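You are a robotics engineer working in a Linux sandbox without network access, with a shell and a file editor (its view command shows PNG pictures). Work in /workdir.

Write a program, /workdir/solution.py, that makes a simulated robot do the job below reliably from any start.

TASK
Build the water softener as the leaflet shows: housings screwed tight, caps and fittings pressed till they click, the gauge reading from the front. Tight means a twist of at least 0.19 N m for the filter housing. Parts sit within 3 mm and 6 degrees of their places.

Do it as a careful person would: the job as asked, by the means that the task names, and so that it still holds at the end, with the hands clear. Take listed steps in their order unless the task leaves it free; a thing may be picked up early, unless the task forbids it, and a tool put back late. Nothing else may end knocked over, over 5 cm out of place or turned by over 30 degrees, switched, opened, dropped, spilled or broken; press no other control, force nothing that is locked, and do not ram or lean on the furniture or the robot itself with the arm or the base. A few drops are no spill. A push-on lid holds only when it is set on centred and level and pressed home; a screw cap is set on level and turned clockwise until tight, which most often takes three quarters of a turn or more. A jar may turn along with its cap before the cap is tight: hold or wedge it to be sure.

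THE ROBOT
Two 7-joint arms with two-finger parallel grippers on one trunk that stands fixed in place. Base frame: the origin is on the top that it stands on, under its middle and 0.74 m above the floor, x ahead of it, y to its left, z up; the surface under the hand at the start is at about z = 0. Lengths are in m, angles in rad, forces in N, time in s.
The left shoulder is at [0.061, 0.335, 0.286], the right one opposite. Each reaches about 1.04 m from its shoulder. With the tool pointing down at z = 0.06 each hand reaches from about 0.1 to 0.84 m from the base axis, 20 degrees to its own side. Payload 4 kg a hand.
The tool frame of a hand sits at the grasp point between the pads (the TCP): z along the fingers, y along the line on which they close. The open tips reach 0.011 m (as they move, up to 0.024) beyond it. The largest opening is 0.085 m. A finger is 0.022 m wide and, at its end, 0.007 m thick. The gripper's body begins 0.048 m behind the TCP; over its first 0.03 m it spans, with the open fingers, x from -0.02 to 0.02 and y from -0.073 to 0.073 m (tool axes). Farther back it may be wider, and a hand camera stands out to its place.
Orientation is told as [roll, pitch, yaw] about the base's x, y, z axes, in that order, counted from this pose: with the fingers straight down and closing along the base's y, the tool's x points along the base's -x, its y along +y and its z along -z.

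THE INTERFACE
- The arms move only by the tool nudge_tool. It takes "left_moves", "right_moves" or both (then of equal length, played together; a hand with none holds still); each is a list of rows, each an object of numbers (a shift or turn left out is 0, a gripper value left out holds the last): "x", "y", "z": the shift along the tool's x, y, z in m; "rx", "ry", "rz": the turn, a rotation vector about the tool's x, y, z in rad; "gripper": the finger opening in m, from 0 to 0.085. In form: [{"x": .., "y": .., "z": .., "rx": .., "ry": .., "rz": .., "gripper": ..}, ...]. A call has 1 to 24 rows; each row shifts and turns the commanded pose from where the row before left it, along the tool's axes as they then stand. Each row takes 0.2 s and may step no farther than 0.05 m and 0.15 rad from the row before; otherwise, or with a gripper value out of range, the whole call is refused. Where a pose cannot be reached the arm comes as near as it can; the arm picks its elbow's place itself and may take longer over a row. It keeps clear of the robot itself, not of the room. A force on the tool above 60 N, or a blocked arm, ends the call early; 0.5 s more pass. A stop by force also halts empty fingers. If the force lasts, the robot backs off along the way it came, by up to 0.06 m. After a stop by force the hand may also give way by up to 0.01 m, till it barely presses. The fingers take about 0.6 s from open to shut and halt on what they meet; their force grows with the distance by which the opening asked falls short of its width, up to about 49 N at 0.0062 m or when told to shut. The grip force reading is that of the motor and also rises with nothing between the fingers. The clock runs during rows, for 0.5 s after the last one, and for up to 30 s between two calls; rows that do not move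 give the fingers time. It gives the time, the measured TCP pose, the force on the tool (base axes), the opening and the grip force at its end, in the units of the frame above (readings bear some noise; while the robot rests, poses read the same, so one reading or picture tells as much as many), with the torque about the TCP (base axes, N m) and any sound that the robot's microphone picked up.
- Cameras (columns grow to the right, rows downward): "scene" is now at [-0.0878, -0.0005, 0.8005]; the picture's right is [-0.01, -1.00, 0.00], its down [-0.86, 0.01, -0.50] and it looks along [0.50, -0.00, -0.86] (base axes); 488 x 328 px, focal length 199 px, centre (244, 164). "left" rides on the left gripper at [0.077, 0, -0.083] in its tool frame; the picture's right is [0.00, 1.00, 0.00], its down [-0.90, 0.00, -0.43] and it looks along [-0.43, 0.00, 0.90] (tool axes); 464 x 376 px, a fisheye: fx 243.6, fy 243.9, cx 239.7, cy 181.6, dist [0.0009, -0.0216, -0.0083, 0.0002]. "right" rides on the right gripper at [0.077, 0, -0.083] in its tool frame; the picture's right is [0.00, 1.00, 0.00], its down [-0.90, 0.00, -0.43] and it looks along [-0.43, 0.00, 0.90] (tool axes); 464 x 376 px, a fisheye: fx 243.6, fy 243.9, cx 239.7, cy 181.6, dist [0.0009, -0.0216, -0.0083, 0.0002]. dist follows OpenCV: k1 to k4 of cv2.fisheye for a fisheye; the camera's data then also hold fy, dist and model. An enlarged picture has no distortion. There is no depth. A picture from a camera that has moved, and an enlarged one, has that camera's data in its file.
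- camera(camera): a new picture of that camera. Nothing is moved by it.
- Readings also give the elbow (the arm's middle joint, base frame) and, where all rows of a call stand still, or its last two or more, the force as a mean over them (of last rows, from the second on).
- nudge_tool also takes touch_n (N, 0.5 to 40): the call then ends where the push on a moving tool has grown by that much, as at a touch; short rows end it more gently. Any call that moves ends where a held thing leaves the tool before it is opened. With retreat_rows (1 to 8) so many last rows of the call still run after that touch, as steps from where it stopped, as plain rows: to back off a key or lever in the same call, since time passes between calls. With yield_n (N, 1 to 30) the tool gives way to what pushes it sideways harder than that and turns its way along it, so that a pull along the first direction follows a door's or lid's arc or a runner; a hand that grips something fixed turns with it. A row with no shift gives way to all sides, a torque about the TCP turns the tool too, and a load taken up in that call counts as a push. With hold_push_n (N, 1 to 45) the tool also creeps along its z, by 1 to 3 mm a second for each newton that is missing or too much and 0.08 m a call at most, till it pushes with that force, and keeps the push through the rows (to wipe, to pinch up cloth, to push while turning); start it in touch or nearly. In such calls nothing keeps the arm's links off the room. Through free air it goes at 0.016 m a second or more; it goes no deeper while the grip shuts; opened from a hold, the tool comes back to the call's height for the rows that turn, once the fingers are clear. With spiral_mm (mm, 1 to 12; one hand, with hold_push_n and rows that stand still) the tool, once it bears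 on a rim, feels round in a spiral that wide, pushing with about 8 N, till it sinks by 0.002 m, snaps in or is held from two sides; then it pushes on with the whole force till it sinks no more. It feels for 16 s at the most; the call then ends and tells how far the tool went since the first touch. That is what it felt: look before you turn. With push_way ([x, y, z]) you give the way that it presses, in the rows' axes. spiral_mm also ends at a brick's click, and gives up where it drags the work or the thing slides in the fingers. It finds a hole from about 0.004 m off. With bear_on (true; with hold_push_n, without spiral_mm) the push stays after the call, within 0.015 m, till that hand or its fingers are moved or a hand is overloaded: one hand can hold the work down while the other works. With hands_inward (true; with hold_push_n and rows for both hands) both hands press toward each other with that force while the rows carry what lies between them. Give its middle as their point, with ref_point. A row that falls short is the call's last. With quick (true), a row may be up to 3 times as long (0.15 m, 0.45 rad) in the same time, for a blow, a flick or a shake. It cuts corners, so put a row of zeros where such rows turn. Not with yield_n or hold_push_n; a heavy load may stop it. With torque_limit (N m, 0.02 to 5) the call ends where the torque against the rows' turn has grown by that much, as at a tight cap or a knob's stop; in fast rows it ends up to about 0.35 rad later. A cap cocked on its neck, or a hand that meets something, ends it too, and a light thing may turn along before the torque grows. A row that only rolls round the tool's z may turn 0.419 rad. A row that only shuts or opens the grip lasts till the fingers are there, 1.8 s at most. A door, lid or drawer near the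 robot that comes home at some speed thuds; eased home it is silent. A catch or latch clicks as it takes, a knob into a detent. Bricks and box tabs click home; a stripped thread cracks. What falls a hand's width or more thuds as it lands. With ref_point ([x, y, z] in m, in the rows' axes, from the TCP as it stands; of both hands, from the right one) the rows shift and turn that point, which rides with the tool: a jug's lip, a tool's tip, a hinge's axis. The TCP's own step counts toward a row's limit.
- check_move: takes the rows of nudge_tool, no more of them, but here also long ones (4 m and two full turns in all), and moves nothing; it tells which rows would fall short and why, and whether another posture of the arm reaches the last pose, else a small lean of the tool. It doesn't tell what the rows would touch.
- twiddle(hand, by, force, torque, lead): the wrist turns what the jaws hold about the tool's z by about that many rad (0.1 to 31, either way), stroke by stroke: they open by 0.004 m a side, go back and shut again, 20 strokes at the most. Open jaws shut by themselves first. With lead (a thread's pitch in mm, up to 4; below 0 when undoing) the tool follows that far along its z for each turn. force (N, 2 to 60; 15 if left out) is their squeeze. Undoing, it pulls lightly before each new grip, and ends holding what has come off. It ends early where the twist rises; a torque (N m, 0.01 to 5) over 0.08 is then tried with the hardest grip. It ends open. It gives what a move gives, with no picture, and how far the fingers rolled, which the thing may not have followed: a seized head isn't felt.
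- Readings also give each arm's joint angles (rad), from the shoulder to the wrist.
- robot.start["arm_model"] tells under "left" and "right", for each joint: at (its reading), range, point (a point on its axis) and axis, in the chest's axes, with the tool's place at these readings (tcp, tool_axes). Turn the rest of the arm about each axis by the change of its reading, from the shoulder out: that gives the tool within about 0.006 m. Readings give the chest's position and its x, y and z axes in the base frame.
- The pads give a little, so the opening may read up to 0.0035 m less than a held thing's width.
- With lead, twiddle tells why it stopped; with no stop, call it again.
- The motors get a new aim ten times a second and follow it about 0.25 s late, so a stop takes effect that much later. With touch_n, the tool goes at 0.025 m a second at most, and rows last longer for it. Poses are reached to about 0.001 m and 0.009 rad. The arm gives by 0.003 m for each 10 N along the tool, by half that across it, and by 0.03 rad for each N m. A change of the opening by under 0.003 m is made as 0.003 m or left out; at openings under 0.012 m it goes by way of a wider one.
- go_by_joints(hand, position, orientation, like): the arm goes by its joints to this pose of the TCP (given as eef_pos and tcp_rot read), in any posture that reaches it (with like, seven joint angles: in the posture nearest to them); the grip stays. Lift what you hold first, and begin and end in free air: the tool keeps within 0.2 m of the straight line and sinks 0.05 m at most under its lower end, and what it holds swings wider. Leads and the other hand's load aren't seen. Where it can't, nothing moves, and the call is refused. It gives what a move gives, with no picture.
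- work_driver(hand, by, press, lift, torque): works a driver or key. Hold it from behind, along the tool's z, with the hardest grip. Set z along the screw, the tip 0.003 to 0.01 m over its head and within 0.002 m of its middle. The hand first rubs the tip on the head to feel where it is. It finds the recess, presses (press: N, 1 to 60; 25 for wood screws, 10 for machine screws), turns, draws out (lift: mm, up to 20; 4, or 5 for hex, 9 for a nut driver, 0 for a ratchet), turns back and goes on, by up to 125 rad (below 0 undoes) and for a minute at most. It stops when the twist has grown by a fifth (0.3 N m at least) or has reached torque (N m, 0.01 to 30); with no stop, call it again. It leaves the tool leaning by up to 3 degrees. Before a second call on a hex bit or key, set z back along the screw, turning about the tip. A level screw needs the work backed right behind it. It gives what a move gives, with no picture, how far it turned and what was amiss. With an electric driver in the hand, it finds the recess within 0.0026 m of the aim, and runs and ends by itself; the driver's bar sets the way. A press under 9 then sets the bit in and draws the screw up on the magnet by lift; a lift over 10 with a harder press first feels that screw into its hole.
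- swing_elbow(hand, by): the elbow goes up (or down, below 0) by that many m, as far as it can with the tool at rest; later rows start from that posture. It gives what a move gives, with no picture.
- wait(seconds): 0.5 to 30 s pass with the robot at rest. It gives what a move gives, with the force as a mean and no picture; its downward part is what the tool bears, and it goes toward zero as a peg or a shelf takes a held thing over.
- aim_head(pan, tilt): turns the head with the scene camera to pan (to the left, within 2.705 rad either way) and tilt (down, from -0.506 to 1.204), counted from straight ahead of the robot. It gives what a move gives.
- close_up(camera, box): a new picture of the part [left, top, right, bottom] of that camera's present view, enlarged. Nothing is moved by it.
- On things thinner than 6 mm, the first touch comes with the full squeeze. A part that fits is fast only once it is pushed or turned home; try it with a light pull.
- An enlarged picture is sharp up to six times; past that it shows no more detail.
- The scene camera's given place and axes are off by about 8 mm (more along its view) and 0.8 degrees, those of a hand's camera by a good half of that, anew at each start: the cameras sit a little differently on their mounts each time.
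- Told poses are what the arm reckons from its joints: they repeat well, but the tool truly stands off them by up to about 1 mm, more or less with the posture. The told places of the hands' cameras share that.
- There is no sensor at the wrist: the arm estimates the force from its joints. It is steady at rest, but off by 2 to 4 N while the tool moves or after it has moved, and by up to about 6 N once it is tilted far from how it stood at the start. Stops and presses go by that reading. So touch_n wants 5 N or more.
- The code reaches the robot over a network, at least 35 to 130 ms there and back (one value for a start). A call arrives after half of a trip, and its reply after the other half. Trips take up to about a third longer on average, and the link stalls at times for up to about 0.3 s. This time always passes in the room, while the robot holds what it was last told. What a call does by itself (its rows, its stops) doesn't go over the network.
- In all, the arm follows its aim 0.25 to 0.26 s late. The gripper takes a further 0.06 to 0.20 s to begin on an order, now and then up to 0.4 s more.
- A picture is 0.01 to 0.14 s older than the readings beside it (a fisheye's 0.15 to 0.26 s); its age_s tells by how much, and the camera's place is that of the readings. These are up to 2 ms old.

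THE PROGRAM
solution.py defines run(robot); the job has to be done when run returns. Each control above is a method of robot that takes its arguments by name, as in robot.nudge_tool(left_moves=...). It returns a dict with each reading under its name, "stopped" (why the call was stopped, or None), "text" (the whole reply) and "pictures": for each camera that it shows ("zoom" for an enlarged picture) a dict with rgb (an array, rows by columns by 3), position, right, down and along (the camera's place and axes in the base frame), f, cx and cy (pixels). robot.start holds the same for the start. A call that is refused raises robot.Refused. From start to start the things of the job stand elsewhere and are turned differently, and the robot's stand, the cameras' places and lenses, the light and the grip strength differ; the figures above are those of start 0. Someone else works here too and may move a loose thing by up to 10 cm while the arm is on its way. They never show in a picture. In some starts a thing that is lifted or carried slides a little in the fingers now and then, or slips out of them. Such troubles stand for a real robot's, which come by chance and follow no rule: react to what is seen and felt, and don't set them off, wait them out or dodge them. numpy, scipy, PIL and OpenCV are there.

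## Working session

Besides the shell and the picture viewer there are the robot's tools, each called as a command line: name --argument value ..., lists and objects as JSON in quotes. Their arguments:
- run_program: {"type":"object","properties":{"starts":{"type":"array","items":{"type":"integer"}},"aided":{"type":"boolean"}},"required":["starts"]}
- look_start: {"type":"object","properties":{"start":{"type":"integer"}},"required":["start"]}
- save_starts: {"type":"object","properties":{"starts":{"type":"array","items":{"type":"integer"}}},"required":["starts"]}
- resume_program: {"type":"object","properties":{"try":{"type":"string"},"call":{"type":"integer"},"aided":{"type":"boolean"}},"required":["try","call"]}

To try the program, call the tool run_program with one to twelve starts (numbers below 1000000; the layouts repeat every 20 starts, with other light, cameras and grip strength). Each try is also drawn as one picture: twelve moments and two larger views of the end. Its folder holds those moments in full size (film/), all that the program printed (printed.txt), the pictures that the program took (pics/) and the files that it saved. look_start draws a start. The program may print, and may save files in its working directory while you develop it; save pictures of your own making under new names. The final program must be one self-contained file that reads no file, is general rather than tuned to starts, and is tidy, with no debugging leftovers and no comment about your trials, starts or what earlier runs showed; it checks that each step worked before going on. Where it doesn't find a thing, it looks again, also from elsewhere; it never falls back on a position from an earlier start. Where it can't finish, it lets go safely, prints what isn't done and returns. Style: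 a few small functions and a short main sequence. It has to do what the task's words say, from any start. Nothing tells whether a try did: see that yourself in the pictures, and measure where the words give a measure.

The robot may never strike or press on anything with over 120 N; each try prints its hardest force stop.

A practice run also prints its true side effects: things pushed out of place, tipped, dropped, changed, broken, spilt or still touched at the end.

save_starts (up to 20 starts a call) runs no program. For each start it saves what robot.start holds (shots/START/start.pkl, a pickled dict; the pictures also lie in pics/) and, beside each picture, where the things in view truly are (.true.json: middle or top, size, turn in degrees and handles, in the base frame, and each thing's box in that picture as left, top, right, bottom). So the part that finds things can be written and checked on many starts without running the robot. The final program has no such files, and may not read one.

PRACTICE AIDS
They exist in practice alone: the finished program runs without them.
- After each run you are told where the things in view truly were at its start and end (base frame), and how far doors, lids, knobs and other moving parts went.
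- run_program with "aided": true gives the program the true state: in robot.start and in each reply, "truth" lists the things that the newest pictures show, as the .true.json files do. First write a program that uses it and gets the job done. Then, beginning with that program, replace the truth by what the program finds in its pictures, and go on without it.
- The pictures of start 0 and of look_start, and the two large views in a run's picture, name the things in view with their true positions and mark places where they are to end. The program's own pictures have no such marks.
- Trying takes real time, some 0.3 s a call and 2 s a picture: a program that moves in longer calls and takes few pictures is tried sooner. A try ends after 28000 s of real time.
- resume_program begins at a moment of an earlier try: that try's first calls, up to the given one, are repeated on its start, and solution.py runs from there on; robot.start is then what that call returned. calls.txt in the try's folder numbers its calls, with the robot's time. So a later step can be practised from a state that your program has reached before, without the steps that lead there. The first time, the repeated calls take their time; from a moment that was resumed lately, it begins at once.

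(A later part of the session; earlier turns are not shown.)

```bash
cd /workdir && wc -l src/*.py && cat src/c_plan.py
```

```text
  164 src/a_head.py
  167 src/b_arm.py
  299 src/c_plan.py
  299 src/d_see.py
  171 src/e_find.py
  347 src/f_work.py
   33 src/x_drop.py
    8 src/x_probe.py
   55 src/x_survey.py
   86 src/z_dev.py
 1629 total
# ---------------------------------------------------------------- the table and the plans made for it

@dataclass(eq=False)
class Thing:
    kind: Kind
    pose: np.ndarray
    seated: bool = False

    @property
    def pitch(self):
        """0 if it stands upright, a quarter turn if it lies, half a turn if it is upside down."""
        return LYING * np.round(np.arccos(np.clip(self.pose[2, 2], -1, 1)) / LYING)

    @property
    def middle(self):
        return carry(self.pose, [(0, 0, self.kind.height / 2)])[0]

    @property
    def place(self):
        """The point under its middle on which it rests."""
        return self.middle - (0, 0, self.kind.radius if self.pitch == LYING else self.kind.height / 2)

    def pillars(self):
        """Upright cylinders that cover it, as rows of x, y, radius, top."""
        kind = self.kind
        if self.pitch == 0:
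            return [(*self.pose[:2, 3], drum.radius, self.pose[2, 3] + drum.top) for drum in kind.body]
        axis = carry(self.pose, np.outer(np.linspace(0, kind.height, 5), (0, 0, 1)))
        return [(x, y, kind.radius, z + kind.radius * np.sin(self.pitch)) for x, y, z in axis]


def resting(kind, places, headings, pitch):
    """The poses of a part that rests on each of these places in each of these headings."""
    middles = np.reshape(places, (-1, 1, 3)) + (0, 0, kind.radius if pitch == LYING else kind.height / 2)
    return (frame(middles, turn("z", headings) @ turn("y", pitch)) @ frame((0, 0, -kind.height / 2))).reshape(-1, 4, 4)


class Table:
    """What is known to stand where."""

    def __init__(self):
        self.base, self.things = None, []
        self.spots = []         # flat places on which parts stood at first, each with that part's radius
        self.glimpses = []      # places where the scene camera clearly showed a part

    def move_base(self, pose):
        for thing in self.things:
            if thing.seated:
                thing.pose = pose @ np.linalg.inv(self.base) @ thing.pose
        self.base = pose

    def missing(self):
        return Counter(kind for kind, _ in STEPS) - Counter(thing.kind for thing in self.things)

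    def places(self):
        return np.array([self.base[:3, 3], *(spot for spot, _ in self.spots), *self.glimpses, *(thing.place for thing in self.things)])

    def on_spot(self, thing):
        return any(np.linalg.norm(thing.place - spot) < 0.02 for spot, _ in self.spots)

    def marks(self):
        """What shows best where the base is: its sockets and pins, or the parts that sit on them."""
        marks, seated = [], [thing.kind for thing in self.things if thing.seated]
        for kind, (x, y, radius) in FITTINGS.items():
            colour, drum = kind.looks[-1] if kind in seated else (BRASS, Drum(0, FITTING_TOP - BASE_TOP, radius))
            marks.append((colour, drum._replace(bottom=drum.bottom + BASE_TOP, top=drum.top + BASE_TOP, x=x, y=y)))
        return marks

    def off_base(self, points):
        return (abs((points[..., :2] - self.base[:2, 3]) @ self.base[:2, :2]) - BASE_HALF).max(-1)

    def pillars(self, without):
        studs = [(*post, *size) for post in POSTS for size in ((0.0245, 0.046), (0.006, 0.086))]
        studs = np.array(studs + [(*fitting, FITTING_TOP) for fitting in FITTINGS.values()])
        studs[:, :2] = studs[:, :2] @ self.base[:2, :2].T + self.base[:2, 3]
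        return np.array([*studs, *(pillar for thing in self.things if thing is not without for pillar in thing.pillars())])

    def room(self, points):
        """How far points stay inside the space taken to be free. It stands on the area that the robot and the parts span
        and widens upward. It ends at the wall, along which the trays stand, and at the leaflet, which leans there between them."""
        places, flat, height = self.places()[:, :2], points[..., :2], points[..., 2]
        sides = ConvexHull(np.vstack([places, carry(self.base, BASE_CORNERS)[:, :2], ROBOT_OUTLINE])).equations
        outside = (flat @ sides[:, :2].T + sides[:, 2]).max(-1) - 0.04 - 0.06 * bool(self.spots)
        layout = np.array([spot[:2] for spot, _ in self.spots] or places)
        along, back = np.linalg.svd(layout - layout.mean(0))[2]
        back *= np.sign(back @ layout.mean(0))
        behind = flat @ back - (np.vstack([layout, ROBOT_OUTLINE]) @ back).max()
        leaflet = np.maximum(0.03 + 0.55 * height - behind, 0.06 - abs((flat @ along)[..., None] - layout @ along).min(-1))
        return np.min([0.55 * height - outside, WALL_GAP - behind, leaflet, HEADROOM - height], 0)

    def distance(self, points, without=None):
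        """How far points are from the nearest known thing."""
        pillars = np.vstack([self.pillars(without), ROBOT_PILLARS])
        flat, height = points.reshape(-1, 3)[:, :2], points[..., 2]
        beside = (cdist(flat, pillars[:, :2]) - pillars[:, 2]).reshape(*height.shape, len(pillars))
        clear = np.maximum(beside, height[..., None] - pillars[:, 3]).min(-1)
        return np.minimum(clear, np.maximum(self.off_base(points), height - BASE_TOP))

    def clearance(self, points, radii, without=None):
        """How far each sphere stays from everything."""
        return np.min([self.distance(points, without), points[..., 2], self.room(points)], 0) - radii

    def admits(self, thing, without=None, share=0.6):
        """Whether so much of a thing's girth stays outside the other things."""
        kind = thing.kind
        core = min(kind.radius, kind.height / 2)
        return self.distance(carry(thing.pose, np.linspace((0, 0, core), (0, 0, kind.height - core), 5)), without).min() > share * core


@dataclass
class Plan:
    cost: float
    arm: Arm
    width: float            # of the part between the fingers
    grasp: np.ndarray       # the tool's pose in the part's frame
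    goal: np.ndarray        # the part's pose at the end
    final: bool = False     # the goal is its seat

    def __lt__(self, other):
        return self.cost < other.cost


def opening(width):
    return min(width + 0.014, 0.085)


def pinches(point, width, headings, short, centred=False):
    """Tool poses in these headings and in several leans whose fingertips reach down to a point, or a little short of it."""
    poses = []
    for lean in np.arange(8) * 0.15:
        out = short + (0.011 * np.cos(lean) if centred else np.clip(0.0015 / max(np.tan(lean), 1e-6), 0.003, 0.011))
        axes = turn("y", lean) @ DOWN
        pose = frame((out, 0, 0) - axes @ (-0.011, 0, fingertip(width)), axes) @ spin([0, np.pi][:1 + (lean > 0)])
        poses.append((frame(point, turn("z", headings))[:, None] @ pose).reshape(-1, 4, 4))
    return np.concatenate(poses)


def grasps(thing, short):
    """The ways to hold a thing, by its sides or by its ends: each as its width and its tool poses."""
    kind, across = thing.kind, 2 * thing.kind.radius
    if thing.pitch != LYING:
        return [(across, pinches(thing.place + (0, 0, kind.low), across, HEADINGS, short))]
    along = np.arctan2(thing.pose[1, 2], thing.pose[0, 2]) + HEADINGS[::12]
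    flank = carry(thing.pose, [(0, 0, max(0.9 * kind.low, 0.0105))])[0] - (0, 0, min(kind.radius - 0.002, 0.011))
    ends = thing.middle + (0, 0, np.clip(RIM - thing.middle[2], -0.006, 0.001))
    ways = [(across, pinches(flank, across, along, short, True)), (kind.height, pinches(ends, kind.height, along + np.pi / 2, short))]
    return [way for way in ways if way[0] < 0.075]


def rate(arm, table, poses, width, rise, without=None, graze=0):
    """The cost of coming down to each pose from a height above it, and the posture up there. At a price it may graze things."""
    low, low_room = arm.solve(poses)
    high, high_room = arm.solve(raised(poses, rise))
    room, lean = np.minimum(low_room, high_room), np.arccos(np.clip(-poses[:, 2, 2], -1, 1))
    cost = 8 * np.maximum(0.25 - room, 0) + 3 * np.maximum(abs(high - low).max(1) - 0.5, 0) + lean + 1.5 * lean ** 2 + 0.5 * (lean > 0.1)
    cost[(room < 0.03) | (np.linalg.norm(poses[:, :2, 3] - arm.other.shoulder[:2], axis=1) < 0.13)] = np.inf
    for pose, price in arm.shunned:
        cost += price * ((abs(poses[:, :3, 1] @ pose[:3, 1]) > 0.9) & (np.linalg.norm(poses[:, :2, 3] - pose[:2, 3], axis=1) < 0.03))
    for some in np.array_split(np.flatnonzero(np.isfinite(cost)), 1 + len(poses) // 300):
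        if len(some):
            points, radii = arm.body(low[some], width)
            clear = table.clearance(points, radii, without)
            cost[some] += np.where(clear.min(1) > 0.001 - graze, 15 * (clear.min(1) < 0.001), np.inf)
            cost[some] += (np.maximum(1 - clear[:, radii > 0] / 0.025, 0) ** 2).sum(1)
    return cost, high


def plan_move(arms, table, thing, goals, rise):
    """The cheapest arm and grasp that take a thing from where it is to one of the goal poses."""
    best = None
    ways = [(short, *way) for short in (0, 0.007) for way in grasps(thing, short)]
    for (short, width, picks), (rank, arm) in product(ways, enumerate(arms)):
        cost, pick_joints = rate(arm, table, picks, opening(width), HOVER, thing, 0.004)
        detour = np.linalg.norm(thing.middle - arm.shoulder) - np.linalg.norm(thing.middle - arms[1 - rank].shoulder)
        cost += 0.6 * abs(pick_joints - arm.joints).max(1) + 2.5 * rank + 25 * max(detour - 0.05, 0) + 800 * short
        chosen = [i for i in np.argsort(cost)[:max(2000 // len(goals), 12)] if cost[i] < (best.cost if best else np.inf)]
        if not chosen:
            continue
        holds = np.linalg.inv(thing.pose) @ picks[chosen]
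        ends = goals @ spin(-np.arctan2(holds[:, 1, 2], holds[:, 0, 2]) * (abs(goals[0, 2, 2]) < 0.5))[:, None]     # if lying, hand uppermost
        place_cost, place_joints = rate(arm, table, (ends @ holds[:, None]).reshape(-1, 4, 4), opening(width), rise, thing)
        way = abs(place_joints.reshape(len(chosen), -1, 7) - pick_joints[chosen, None]).max(2)
        total = cost[chosen, None] + place_cost.reshape(way.shape) + 0.8 * way
        i, j = np.unravel_index(total.argmin(), total.shape)
        if total[i, j] < (best.cost if best else np.inf):
            best = Plan(total[i, j], arm, width, holds[i], ends[i, j])
    return best


def lifted(arm, pose, posture, level):
    """A pose and its posture, raised to a level or as far toward it as the arm reaches."""
    poses = frame(np.outer(np.linspace(0, max(level - pose[2, 3], 0), 16), (0, 0, 1))) @ pose
    joints, room = arm.solve(poses, posture)
    last = np.cumprod(room[1:] > 0).sum()
    return poses[last], joints[last] if poses[last, 2, 3] > pose[2, 3] + 0.002 else posture


def routes(arm, goal, lowest):
    """Ever higher ways to a pose, each as its stops and their postures: directly, or by way of a place between."""
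    lowest, posture = max(min(arm.aim[2, 3], goal[2, 3]), lowest), arm.solve(goal[None])[0][0]
    for level in np.arange(lowest, max(lowest, 0.44) + 0.02, 0.02):
        (start, first), (end, last) = lifted(arm, arm.aim, arm.joints, level), lifted(arm, goal, posture, level)
        yield [start, end], np.array([first, last])
        place, axes = (start[:2, 3] + end[:2, 3]) / 2, arm.forward((first + last)[None] / 2)[0][0, :3, :3]
        for aside in (0, (0.12, 0), 0.4 * (arm.shoulder[:2] - place)):
            middle = frame((*(place + aside), level), axes)
            between, room = arm.solve(middle[None])
            if room > 0:
                yield [start, middle, end], np.vstack([first, between, last])


def best_route(arm, table, goal, lowest=0):
    """The lowest way to a pose that keeps well clear of everything, or else the clearest: its risk, stops and postures."""
    best, margin = (np.inf, None, None), 0.014 if arm.held else 0.025
    others, sizes = arm.other.body(arm.other.joints[None], arm.other.width)
    for stops, joints in routes(arm, goal, lowest):
        points, radii = arm.body(np.concatenate(np.linspace(joints[:-1], joints[1:], 24, axis=1)), arm.width, arm.load())
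        from_other = (cdist(points.reshape(-1, 3), others[0]) - sizes).min(1).reshape(points.shape[:2]) - 0.015
        from_things = np.minimum(table.distance(points, arm.held and arm.held[0]), points[..., 2])
        clear = (np.array([from_things, from_other, table.room(points)]) - radii).min(2)
        allowed = np.minimum(clear[:, [0, -1]].min(1), (0.004, 0.004, 0)) - (0.002, 0.002, 0.025)
        risk = np.maximum((margin, margin, 0.01) - clear.min(1), 0) @ (2, 2, 1) + np.maximum(-clear, 0).mean(1).sum()
        if (clear.min(1) > allowed).all() and risk < best[0] - 0.002:
            best = risk, stops, joints
        if best[0] < 0.002:
            break
    return best


def hops(arm, first, last, goal):
    """Poses and postures from one posture to another, so close that the tool keeps near the straight line between them."""
    postures = np.linspace(first, last, 5)
    poses = arm.forward(postures)[0]
    if (abs(poses - np.linspace(poses[0], poses[-1], 5))[:, :3, 3] < (0.08, 0.08, 0.03)).all():
        return [(goal, last)]
    return hops(arm, first, postures[2], poses[2]) + hops(arm, postures[2], last, goal)


def travel(arm, table, goal, lowest=0, tries=4):
    """Takes the hand to a pose. The way is planned anew if the arm rises into another posture than foreseen,
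    and higher up if the robot refuses it."""
    _, stops, joints = best_route(arm, table, goal, lowest)
    if stops is None or not tries:
        arm.shun(goal, "there is no free way for the hand")
    if stops[0][2, 3] > arm.aim[2, 3] + 0.002:
        arm.slide(stops[0])
    if abs(arm.joints - joints[0]).max() > 0.25:
        travel(arm, table, goal, lowest, tries - 1)
    elif not all(arm.swing(*hop) for leg in zip(joints, joints[1:], stops[1:]) for hop in hops(arm, *leg)):
        travel(arm, table, goal, arm.aim[2, 3] + 0.05, tries - 1)
    elif stops[-1][2, 3] > goal[2, 3] + 0.002:
        arm.slide(goal)


def make_room(idle, table, poses):
    """Moves the idle arm aside if it stands in the way of the other one's poses."""
    busy = idle.other
    stops = np.vstack([busy.joints, busy.solve(np.array(poses))[0]])
    swept, sizes = busy.body(np.concatenate(np.linspace(stops[:-1], stops[1:], 6, axis=1)), 0.06)
    swept, sizes = swept[:, sizes > 0.02, :2].reshape(-1, 2), np.tile(sizes[sizes > 0.02], len(swept))

    def distance(joints):
        """As seen from above, so that the arms never cross."""
        points, radii = idle.body(joints, idle.width)
        return np.array([(cdist(p[radii > 0.01, :2], swept) - sizes - radii[radii > 0.01, None]).min() for p in points])

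    if distance(idle.joints[None])[0] > 0.06:
        return
    outward = turn("z", np.sign(idle.shoulder[1]) * np.arange(-0.9, 2.2, 0.2))
    places = carry(frame(idle.shoulder * (1, 1, 0), outward), [(0.22, 0, 0.3), (0.3, 0, 0.3), (0.4, 0, 0.3), (0.5, 0, 0.3), (0.12, 0, 0.44)])
    parks = frame(places[table.room(places) > 0.05][:, None], turn("z", HEADINGS[::4]) @ DOWN).reshape(-1, 4, 4)
    cost, joints = rate(idle, table, parks, idle.width, 0)
    free = np.isfinite(cost)
    cost[free] += 0.5 * abs(joints[free] - idle.joints).max(1) - 40 * np.minimum(distance(joints[free]), 0.18)
    nearby = np.where(abs(idle.joints[0] - joints[:, 0]) < 1.5, cost, np.inf)
    best = np.inf, None
    for i in [*np.argsort(cost)[:4], *np.argsort(nearby)[:8]]:
        if cost[i] < best[0]:
            best = min(best, (cost[i] + 100 * best_route(idle, table, parks[i])[0], i), key=lambda park: park[0])
    if best[1] is not None:
        travel(idle, table, parks[best[1]])


def go(arms, arm, table, *poses):
    """Takes an arm to the first of some poses, with the other one out of the way of them all."""
    arms.sort(key=lambda other: other is not arm)
    make_room(arm.other, table, poses)
    travel(arm, table, poses[0])


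def withdraw(arm, table):
    """Draws the hand from wherever it starts up and in, to the space over the work area."""
    pose = raised(arm.aim, max(0.3 - arm.aim[2, 3], 0))
    inward = (table.base[:3, 3] + arm.shoulder) / 2 - pose[:3, 3]
    poses = frame(pose[:3, 3] + np.outer(np.arange(8) / 10, inward * (1, 1, 0)), pose[:3, :3])
    clear = table.clearance(*arm.body(arm.solve(poses)[0], arm.width)).min(1)
    arm.slide(poses[np.minimum(clear, 0.04).argmax()])
```

```bash
cd /workdir && cat src/b_arm.py
```

```text
# ---------------------------------------------------------------- arms

class Arm:
    """One arm: its kinematics, its last readings and its plain moves."""

    def __init__(self, robot, side):
        self.robot, self.side = robot, side
        model, chest = robot.start["arm_model"][side], np.array(robot.start["chest position"])
        self.at, self.limits = np.array(model["at"]), np.array(model["range"])
        self.pivots, self.axes = model["point"] + chest, [a / np.linalg.norm(a) for a in np.array(model["axis"])]
        self.tool = frame(model["tcp"] + chest, np.transpose(model["tool_axes"]))
        self.upright, pivots, axes = (x[0] for x in self.forward(np.zeros((1, 7))))
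        self.shoulder = np.r_[pivots[0, :2], pivots[1, 2]]
        self.lengths = np.diff(np.r_[pivots[1::2, 2], self.upright[2, 3]])
        self.sense = np.round(axes[:, 1] + axes[:, 2])
        self.held = None                        # the thing in the hand and its pose in the tool frame
        self.clicked = False
        self.shunned = []                       # poses that did not work, with what they now cost
        self.other = None
        self.keep(robot.start)
        self.aim = self.pose                    # the commanded pose
        self.lens, self.mount, self.gains = View(robot.start["pictures"][side]), np.eye(4), 1
        self.camera = np.linalg.inv(self.pose) @ self.lens.pose

    def keep(self, reply):
        self.pose = frame(reply[f"{self.side}_eef_pos"], Rotation.from_euler("xyz", reply[f"{self.side}_tcp_rot"]).as_matrix() @ DOWN)
        self.joints, self.width = np.array(reply[f"{self.side}_joint angles"]), reply[f"{self.side}_gripper_width"]
        self.squeeze = reply[f"{self.side}_grip_force"]
        self.clicked |= "snap" in str(reply.get("heard"))
        if self.held and "left the tool" in str(reply.get("stopped")):
            self.aim = self.pose
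            raise Trouble("it slipped out of the fingers")
        return reply

    def shun(self, pose, why, price=SHUN):
        self.shunned.append((pose, price))
        raise OutOfReach(why)

    def forward(self, joints):
        """Tool poses, joint pivots and joint axes of many postures."""
        link, pivots, axes = frame(np.zeros((len(joints), 3))), [], []
        for angle, pivot, axis in zip((joints - self.at).T, self.pivots, self.axes):
            pivots.append(link[:, :3, :3] @ pivot + link[:, :3, 3])
            axes.append(link[:, :3, :3] @ axis)
            rotation = turn(axis, angle)
            link = link @ frame(pivot - rotation @ pivot, rotation)
        return link @ self.tool, np.stack(pivots, 1), np.stack(axes, 1)

    def solve(self, poses, like=None):
        """Elbow-up postures for many poses, and each one's least room to a joint's end (below 0: out of reach).
        The wrist is bent the handier way, or like that of a given posture."""
        upper, fore, hand = self.lengths
        x, y, z = (poses[:, :3, 3] - hand * poses[:, :3, 2] - self.shoulder).T
        elbow = np.arccos(np.clip((x * x + y * y + z * z - upper ** 2 - fore ** 2) / (2 * upper * fore), -1, 1))
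        swing = np.arctan2(y, x)
        lift = np.arctan2(np.hypot(x, y), z) - np.arctan2(fore * np.sin(elbow), upper + fore * np.cos(elbow))
        m = (turn("z", swing) @ turn("y", lift + elbow)).transpose(0, 2, 1) @ poses[:, :3, :3] @ self.upright[:3, :3].T
        flip = np.where(m[:, 0, 2] < -abs(m[:, 1, 2]) if like is None else like[5] * self.sense[5] < 0, -1, 1)
        wrist = (np.arctan2(flip * m[:, 1, 2], flip * m[:, 0, 2]), flip * np.arccos(np.clip(m[:, 2, 2], -1, 1)),
                 np.arctan2(flip * m[:, 2, 1], -flip * m[:, 2, 0]))
        joints = np.column_stack([swing, lift, 0 * x, elbow, *wrist]) * self.sense
        room = np.minimum(joints - self.limits[:, 0], self.limits[:, 1] - joints) - (0, 0, 0, 0, 0.1, 0, 0.15)
        return joints, np.minimum(room.min(1), elbow - 0.3)

    def body(self, joints, width, load=None):
        """Spheres that cover the hand, its load and the arm's links in many postures: middles and radii."""
        poses, pivots, _ = self.forward(joints)
        spheres = hand_spheres(width) if load is None else np.vstack([hand_spheres(width), load])
        links = np.stack([pivots[:, 3] + t * (pivots[:, 5] - pivots[:, 3]) for t in (0, 0.25, 0.5, 0.75)]
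                         + [(pivots[:, 3] * 2 + pivots[:, 1]) / 3], 1)
        return np.concatenate([carry(poses, spheres[:, :3]), links], 1), np.r_[spheres[:, 3], [0.052] * 5]

    def rows(self, goal, step, start=None):
        """The rows of a straight line from the commanded pose."""
        start = self.aim if start is None else start
        shift, twist = goal[:3, 3] - start[:3, 3], Rotation.from_matrix(start[:3, :3].T @ goal[:3, :3]).as_rotvec()
        count = int(max(np.linalg.norm(shift) / step, np.linalg.norm(twist) / 0.14)) + 1
        axes = start[:3, :3] @ turn(twist, np.arange(count) / count)
        return [dict(zip(("x", "y", "z", "rx", "ry", "rz"), np.r_[shift @ a, twist] / count)) for a in axes]

    def nudge(self, rows, **options):
        return self.keep(self.robot.nudge_tool(**{f"{self.side}_moves": rows}, **options))

    def slide(self, goal, step=0.04, rest=0, **options):
        """Goes straight to a pose and rests there for some rows; tells whether nothing stopped it."""
        rows = self.rows(goal, step) + [{}] * rest
        for first in range(0, len(rows), 24):
            reply = self.nudge(rows[first:first + 24], **options)
            if reply["stopped"] or any("out of reach" in key for key in reply):
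                self.aim = self.pose
                return False
        self.aim = goal
        return True

    def swing(self, goal, joints):
        """Goes to a pose by the joints; tells whether the robot found a way."""
        orientation = Rotation.from_matrix(goal[:3, :3] @ DOWN).as_euler("xyz")
        try:
            reply = self.keep(self.robot.go_by_joints(hand=self.side, position=goal[:3, 3].tolist(),
                                                      orientation=orientation.tolist(), like=joints.tolist()))
        except self.robot.Refused:
            return False
        self.aim = self.pose if reply["stopped"] else goal
        if reply["stopped"]:
            self.shun(goal, "the arm was stopped on its way")
        return True

    def rise(self, by):
        self.slide(raised(self.aim, by), 0.02)

    def lower(self, goal):
        """Goes slowly to a pose; tells whether it touched something first."""
        return not self.slide(goal, 0.0025, rest=1, touch_n=8)

    def grip(self, width):
        self.nudge([{"gripper": float(np.clip(width, 0, 0.085))}])

    def holds(self, width):
        return -0.0036 < self.width - width < 0.0011 and self.squeeze > 6

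    def push(self, force, shift=(0, 0, 0), **options):
        """Pushes straight down with this force, after a sideways shift; gives the force on the tool."""
        rows = self.rows(frame(shift) @ self.aim, 0.01) + [{}] * 6
        reply = self.nudge(rows, hold_push_n=force, push_way=(-self.pose[2, :3]).tolist(), **options)
        self.aim = self.pose
        return np.array(reply[f"{self.side}_ft_force"])

    def press(self, forces, rock=0):
        """Presses with these forces in turn till it clicks, and eases off. The arm bends sideways under a load, which
        would cock the part, so that is measured at each force and taken back for the next.
        As a last means it may press a little harder and rock the part by so much."""
        tip = [(0, 0, fingertip(self.width))]
        start, shift, bend = carry(self.pose, tip)[0], np.zeros(3), np.zeros(3)
        for force in forces:
            if not self.clicked:
                felt, shift = self.push(force, -bend * force - shift), -bend * force
                bend = (carry(self.pose, tip)[0] - start - 0.0002 * felt - shift) * (1, 1, 0) / force
        for _ in range(5):
            if rock and not self.clicked and felt[2] < 50:
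                felt = self.nudge([{"z": 0.0015}, {}, {}])[f"{self.side}_ft_force"]
        if rock and not self.clicked:
            self.nudge([{"x": way * np.cos(heading), "y": way * np.sin(heading)}
                        for heading in HEADINGS[:12:3] for way in rock * np.array([1, 0, -1, -1, 0, 1])])
        self.push(2, -shift)

    def look(self, point=None, span=0):
        """The view of the hand's camera at rest: all of it, or enlarged to this span round a point."""
        self.keep(self.robot.wait(seconds=0.5))
        self.aim, self.lens.pose = self.pose, self.pose @ self.mount @ self.camera
        correction = self.pose @ self.mount @ np.linalg.inv(self.pose)
        if point is None:
            return View(self.robot.camera(camera=self.side)["pictures"][self.side], correction, self.gains)
        half = np.clip(span / 2 * self.lens.picture["f"] / np.linalg.norm(point - self.lens.eye), 39, 150)
        middle = np.clip(self.lens.project(point), half, np.array(self.lens.logs.shape[1::-1]) - half)
        box = [int(side) for side in (*(middle - half), *(middle + half))]
        return View(self.robot.close_up(camera=self.side, box=box)["pictures"]["zoom"], correction, self.gains)

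    def load(self):
        """Spheres that cover the held thing, in the tool frame."""
        if self.held is None:
            return None
        thing, pose = self.held
        ring = thing.kind.radius * np.column_stack([np.cos(HEADINGS[::3]), np.sin(HEADINGS[::3]), np.zeros(8)])
        points = np.vstack([ring + (0, 0, z) for z in np.linspace(0, thing.kind.height, 3)] + [np.zeros(3)])
        return np.column_stack([carry(pose, points), np.zeros(len(points))])
```

```bash
cd /workdir && cat src/f_work.py
```

```text
# ---------------------------------------------------------------- handling

def approach(arms, table, thing, plan):
    """Lowers the open fingers round a thing, which is looked at from two heights on the way."""
    arm, kind, views = plan.arm, thing.kind, []
    go(arms, arm, table, raised(thing.pose @ plan.grasp, HOVER), raised(plan.goal @ plan.grasp, HOVER))
    arm.grip(opening(plan.width))
    for height in (0.025, 0):
        views.append(arm.look(thing.middle, span(kind)))
        before, pose = thing.pose, examine(views, thing, 0.012, 1.3, 0.08, 0.12 if table.on_spot(thing) else 0.01)
        if pose is None:
            table.things.remove(thing)
            arm.shun(arm.pose, "it is no longer where it was", SHUN / 4)
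        thing.pose = pose
        if gap(before, pose)[1] > 0.3 or np.isinf(rate(arm, table, pose @ plan.grasp[None], opening(plan.width), 0, thing, 0.005)[0][0]):
            arm.shun(arm.pose, "it needs another grasp", SHUN / 8)
        arm.slide(raised(pose @ plan.grasp, height), 0.005, rest=1, touch_n=8)
        if gap(arm.pose, raised(pose @ plan.grasp, height))[0] > 0.003:
            arm.shun(arm.pose, "the hand did not get round it")


def pick(arms, table, thing, plan):
    """Takes a thing and lifts it."""
    arm, kind = plan.arm, thing.kind
    approach(arms, table, thing, plan)
    arm.grip(plan.width - kind.squeeze)
    if not arm.holds(plan.width):
        arm.shun(arm.pose, "the fingers did not close on it")
    grasp, hold = arm.pose, np.linalg.inv(arm.pose) @ thing.pose
    hold = frame((0, -carry(hold, [(0, 0, kind.height / 2)])[0, 1], 0)) @ hold
    arm.held = thing, hold @ squared(hold, kind) if thing.pitch == LYING else hold
    arm.rise(0.03)
    if not arm.holds(plan.width):
        arm.shun(grasp, "it slipped out of the fingers", SHUN / 2)


def squared(hold, kind):
    """The turn about its middle by which the jaws set a lying thing square to them."""
    axis = hold[:3, 2]
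    square = axis * ((0, 1, 0) if abs(axis[1]) > 0.7 else (1, 0, 1))
    rotation = hold[:3, :3].T @ Rotation.align_vectors([square], [axis])[0].as_matrix() @ hold[:3, :3]
    return frame((0, 0, kind.height / 2), rotation) @ frame((0, 0, -kind.height / 2))


def aim_load(arm, plan):
    """The tool's pose that puts the held thing on its goal, after a look whether it has slid down."""
    thing, hold = arm.held
    if not arm.holds(plan.width):
        raise Trouble("it slipped out of the fingers")
    view = arm.look(Thing(thing.kind, arm.pose @ hold).middle, span(thing.kind) - 0.02)
    sunk = frame(np.outer(np.arange(-3, 40), (0, 0, -0.001))) @ arm.pose @ hold
    scores = match([view], DIAL if thing.kind is GAUGE else thing.kind.looks, sunk, 0.0012)
    if scores.max() > scores[:6].max() + 0.17:
        hold = np.linalg.inv(arm.pose) @ sunk[scores.argmax()]
    arm.held = thing, hold
    return plan.goal @ np.linalg.inv(hold)


def turned(a, b):
    """The angle about its own axis by which one pose is turned against another."""
    return Rotation.from_matrix(a[:3, :3].T @ b[:3, :3]).as_rotvec()[2]


def release(arm):
    thing, hold = arm.held
    thing.pose, arm.held = arm.pose @ hold, None
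    arm.grip(opening(arm.width))


def set_down(arm, table, plan):
    """Sets the held thing on a free spot."""
    thing = arm.held[0]
    travel(arm, table, raised(plan.goal @ np.linalg.inv(arm.held[1]), 0.03))
    arm.lower(raised(aim_load(arm, plan), -0.006))
    release(arm)
    thing.pose = plan.goal
    arm.rise(0.05)


def insert(arms, table, plan):
    """Lowers the held thing on to its seat, feeling for the way if it lands on a rim."""
    arm, thing = plan.arm, plan.arm.held[0]
    kind, seat = thing.kind, np.linalg.inv(table.base) @ plan.goal
    above = raised(seat @ np.linalg.inv(arm.held[1]), kind.entry + 0.03)
    travel(arm, table, table.base @ above)
    check_base(arms, arm, table)
    if gap(arm.pose, table.base @ above)[0] > 0.012:
        travel(arm, table, table.base @ above)
    plan.goal = table.base @ seat
    tool = aim_load(arm, plan)
    arm.slide(raised(tool, max(arm.pose[2, 3] - tool[2, 3], kind.entry + 0.012)), 0.01, rest=1)
    limit = tool[2, 3] + {"rest": 0.007, "click": 0.005, "screw": 0.04}[kind.joint]
    for spirals_left in (2, 1, 0):
        if not arm.clicked and not arm.lower(raised(arm.aim, tool[2, 3] - 0.012 - arm.aim[2, 3])):
            raise Trouble("there was nothing under it")
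        if arm.pose[2, 3] < limit or arm.clicked:
            return
        if spirals_left:
            arm.push(12 if kind.joint == "click" else 5, spiral_mm=4)
            arm.push(2)
    raise Trouble("it did not go on to its seat")


def reach_over(arms, table, thing, height, width):
    """Brings a hand, pointing down and opened this wide, over a seated thing; gives the pose in which its fingertips
    are at this height over the thing's foot."""
    poses = frame(thing.pose[:3, 3] + (0, 0, height + fingertip(width)), turn("z", HEADINGS) @ DOWN)
    options = []
    for rank, arm in enumerate(arms):
        ways = np.vstack([frame(poses[:1, :3, 3], turn("z", turned(poses[0], arm.aim) * -1) @ DOWN), poses])
        cost, joints = rate(arm, table, ways, width, 0.03, thing)
        cost += 5 * rank + abs(joints - arm.joints).max(1)
        options.append((cost.min(), arm, ways[cost.argmin()]))
    cost, arm, pose = min(options, key=lambda option: option[0])
    if np.isinf(cost):
        raise Trouble("no hand gets at it")
    go(arms, arm, table, raised(pose, thing.kind.height - height + 0.02))
    arm.grip(width)
    return arm, pose


def touch_top(arms, table, thing):
    """Sets the shut fingers on a thing; gives the arm and how far the thing stands above its seat."""
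    arm, pose = reach_over(arms, table, thing, thing.kind.height, 0)
    if not arm.lower(raised(pose, -0.008)):
        table.things.remove(thing)
        raise Trouble("it is not on its seat")
    return arm, arm.pose[2, 3] - pose[2, 3]


def place(arms, table, plan):
    """Puts the held thing on its seat, presses it if it is to click, and lifts the fingers clear of it."""
    arm, thing = plan.arm, plan.arm.held[0]
    insert(arms, table, plan)
    if thing.kind.joint == "click":
        arm.press((12, 22, 30, 36))
    release(arm)
    thing.pose, thing.seated = plan.goal, True
    arm.rise(thing.kind.height - thing.kind.low + 0.02)


def press_home(arms, table, thing):
    """Presses on a thing with the shut fingers unless it has clicked or stands on the rim of its seat."""
    for presses_left in (2, 1, 0):
        if any(arm.clicked for arm in arms):
            return
        if presses_left:
            arm, proud = touch_top(arms, table, thing)
            if proud < 0.005:
                arm.press((12, 22, 30, 38, 45, 45), rock=0.003)
            arm.rise(0.02)
    thing.seated = False
    raise Trouble("it did not click")


def twist(arms, table, housing, turns):
    """Screws a housing by at most so many turns, or undoes it; tells whether the full torque was reached."""
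    arm, pose = reach_over(arms, table, housing, HOUSING.low + 0.006, opening(2 * HOUSING.radius))
    arm.lower(pose)
    way = int(np.sign(turns))
    for _ in range(abs(turns)):
        stop = arm.keep(arm.robot.twiddle(hand=arm.side, by=6.3 * way, force=30, torque=0.45, lead=3 * way))["stopped"]
        if stop:
            break
    arm.grip(opening(2 * HOUSING.radius))
    arm.aim = arm.pose
    arm.rise(0.04)
    return "torque asked" in str(stop)


def screw_home(arms, table, housing):
    """Screws a housing tight and feels whether it is all the way down; if not, it is undone again."""
    tight = twist(arms, table, housing, 3)
    arm, proud = touch_top(arms, table, housing)
    arm.rise(0.02)
    if not tight or proud > 0.003:
        twist(arms, table, housing, -3)
        housing.seated = False
        raise Trouble("it did not screw tight")


def shows_seated(arm, thing, trust):
    """Whether a hand's camera shows a thing standing on its seat."""
    pose, clear = settle([arm.look(thing.middle, span(thing.kind))], thing.kind, thing.pose, (0.002, 0.001, 0.0005))
    return clear * trust > thing.kind.sure and gap(pose, thing.pose)[0] < 0.007


def check_resting(arms, table, thing):
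    """Makes sure by the camera, if need be from other places, that a loose thing stands on its seat."""
    arm = arms[0]
    for _ in range(3):
        if shows_seated(arm, thing, 1.4):
            return
        arm = outlook(arms, table, thing.middle, 0.3, arm.lens.eye)
    table.things.remove(thing)
    raise Trouble("it is not on its seat")


def true_up_gauge(arms, table, gauge):
    """Turns the seated gauge until it reads from the front."""
    arm = arms[0]
    arm.rise(0.02)
    for _ in range(5):
        view = arm.look(gauge.middle, span(GAUGE))
        pose, clear = read_dial([view], gauge.pose)
        error, read = turned(pose, table.base), clear > GAUGE.sure and shows_dial(view, pose)
        if read and abs(error) < 0.04:
            return
        arm, grasp = reach_over(arms, table, gauge, GAUGE.low, opening(2 * GAUGE.radius))
        if read:
            arm.lower(grasp)
            arm.grip(0)
            arm.slide(frame(grasp[:3, 3], turn("z", error + 0.02 * np.sign(error)) @ grasp[:3, :3]), rest=2)
            arm.grip(opening(2 * GAUGE.radius))
            arm.rise(0.04)
    raise Trouble("it does not read from the front")


# ---------------------------------------------------------------- the job

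def free_spots(table, thing):
    """The spots on which there is room for a thing."""
    spots = np.reshape([spot for spot, radius in table.spots if radius > thing.kind.radius - 0.006], (-1, 3))
    return spots[table.distance(spots, thing) > thing.kind.radius + 0.006]


def next_move(arms, table, thing, seat, moves=4):
    """The first of at most so many moves that take a thing to its seat, by way of resting on spots.
    A thing that has left its spot may stand askew, so it is stood on one first."""
    kind, spots = thing.kind, free_spots(table, thing)
    seats = table.base @ frame(seat) @ spin([0] if kind is GAUGE else HEADINGS)
    direct = plan_move(arms, table, thing, seats, kind.entry + 0.03) if thing.pitch == 0 else None
    if direct:
        direct.final = True
        if table.on_spot(thing):
            return direct

    def completed(first, moves_left):
        here, thing.pose = thing.pose, first.goal
        onward, thing.pose = next_move(arms, table, thing, seat, moves_left), here
        return onward and replace(first, cost=first.cost + onward.cost)

    plans = []
    for stage in range(int(thing.pitch > LYING), min(moves - 1, 2 + int(thing.pitch > 0))):       # standing, lying, upside down
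        poses = resting(kind, spots, HEADINGS[::2 + 2 * (stage == 1)], stage * LYING).reshape(-1, 1 if stage == 1 else 12, 4, 4)
        firsts = [plan_move(arms, table, thing, goals, 0.03) for goals in poses if table.admits(Thing(kind, goals[0]), thing, 1.1)]
        wholes = (completed(first, stage + 1) for first in sorted(filter(None, firsts)))
        plans += islice(filter(None, wholes), 6 if moves == 4 else 2)
        if direct or (plans and (stage or min(plans).cost < SHUN)):
            break
    return min(plans, default=direct)


def put_aside(arms, table):
    """Puts the held thing down, as it hangs, on the free spot that is easiest to reach."""
    arm, (thing, hold) = arms[0], arms[0].held
    arm.rise(thing.kind.entry + 0.02)
    places = np.vstack([free_spots(table, thing), thing.place])
    goals = resting(thing.kind, places, HEADINGS, Thing(thing.kind, arm.pose @ hold).pitch)
    cost, joints = rate(arm, table, goals @ np.linalg.inv(hold), opening(arm.width), 0.03, thing)
    goal = goals[np.argmin(cost + abs(joints - arm.joints).max(1))]
    go(arms, arm, table, raised(goal @ np.linalg.inv(hold), 0.03))
    arm.lower(raised(arm.aim, -0.045))
    release(arm)
    thing.pose = goal


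def recover(arms, table):
    """After a mishap: puts down what is still held, or strikes off what is lost, and lifts the hand."""
    arm = arms[0]
    arm.aim = arm.pose
    if arm.held and (arm.holds(2 * arm.held[0].kind.radius) or arm.holds(arm.held[0].kind.height)):
        put_aside(arms, table)
    elif arm.held:
        table.things.remove(arm.held[0])
        arm.held = None
    if arm.width < 0.08:
        arm.grip(arm.width + 0.012)
    arm.rise(0.06 * (arm.pose[2, 3] < 0.22))


def find_part(arms, table, kind, seat, near):
    """The part for a step. A missing one is sought, first on its seat, on to which it may have fallen."""
    if kind in table.missing():
        thing = Thing(kind, table.base @ frame(seat), True)
        if shows_seated(outlook(arms, table, thing.middle, 0.3), thing, 1):
            table.things.append(thing)
            return thing
        search(arms, table, [kind], near)
    loose = [thing for thing in table.things if thing.kind is kind and not thing.seated]
    return min(loose, key=lambda thing: np.linalg.norm(thing.place - table.base[:3, 3]), default=None)


def bring(arms, table, thing, seat):
    """Takes a thing to its seat in one move or several."""
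    for _ in range(5):
        plan = next_move(arms, table, thing, seat)
        if not plan:
            break
        pick(arms, table, thing, plan)
        if plan.final:
            return place(arms, table, plan)
        set_down(plan.arm, table, plan)
    raise Trouble("no hand gets at it")


def fit_part(arms, table, kind, seat):
    """Does one step of the leaflet, trying afresh after each mishap."""
    near, searches_left = table.base[:3, 3], 2
    arms[0].shunned, arms[1].shunned = [], []
    for attempt in range(12):
        try:
            if attempt:
                recover(arms, table)
            thing = find_part(arms, table, kind, seat, near)
            if thing is None:
                searches_left -= 1
                raise Trouble("it is not to be seen")
            arms[0].clicked = arms[1].clicked = False
            if not thing.seated:
                bring(arms, table, thing, seat)
            {"rest": check_resting, "click": press_home, "screw": screw_home}[kind.joint](arms, table, thing)
            return thing
        except Trouble as trouble:
            print(f"{kind.name}: {trouble}")
            near = arms[0].pose[:3, 3] * (1, 1, 0)
            if not searches_left:
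                break
    raise Trouble(f"the {kind.name} could not be fitted")


def run(robot):
    arms, table, done = [Arm(robot, "left"), Arm(robot, "right")], Table(), 0
    arms[0].other, arms[1].other = arms[::-1]
    try:
        survey(robot, arms, table)
        for kind, seat in STEPS:
            thing = fit_part(arms, table, kind, seat)
            if kind is GAUGE:
                true_up_gauge(arms, table, thing)
            done += 1
        print("The water softener is built.")
    except Trouble as trouble:
        print(f"Stopped, as {trouble}. Not done: {', '.join(kind.name for kind, _ in STEPS[done:])}.")
        with suppress(Trouble):
            recover(arms, table)
    arms[0].rise(max(0.24 - arms[0].pose[2, 3], 0))
```

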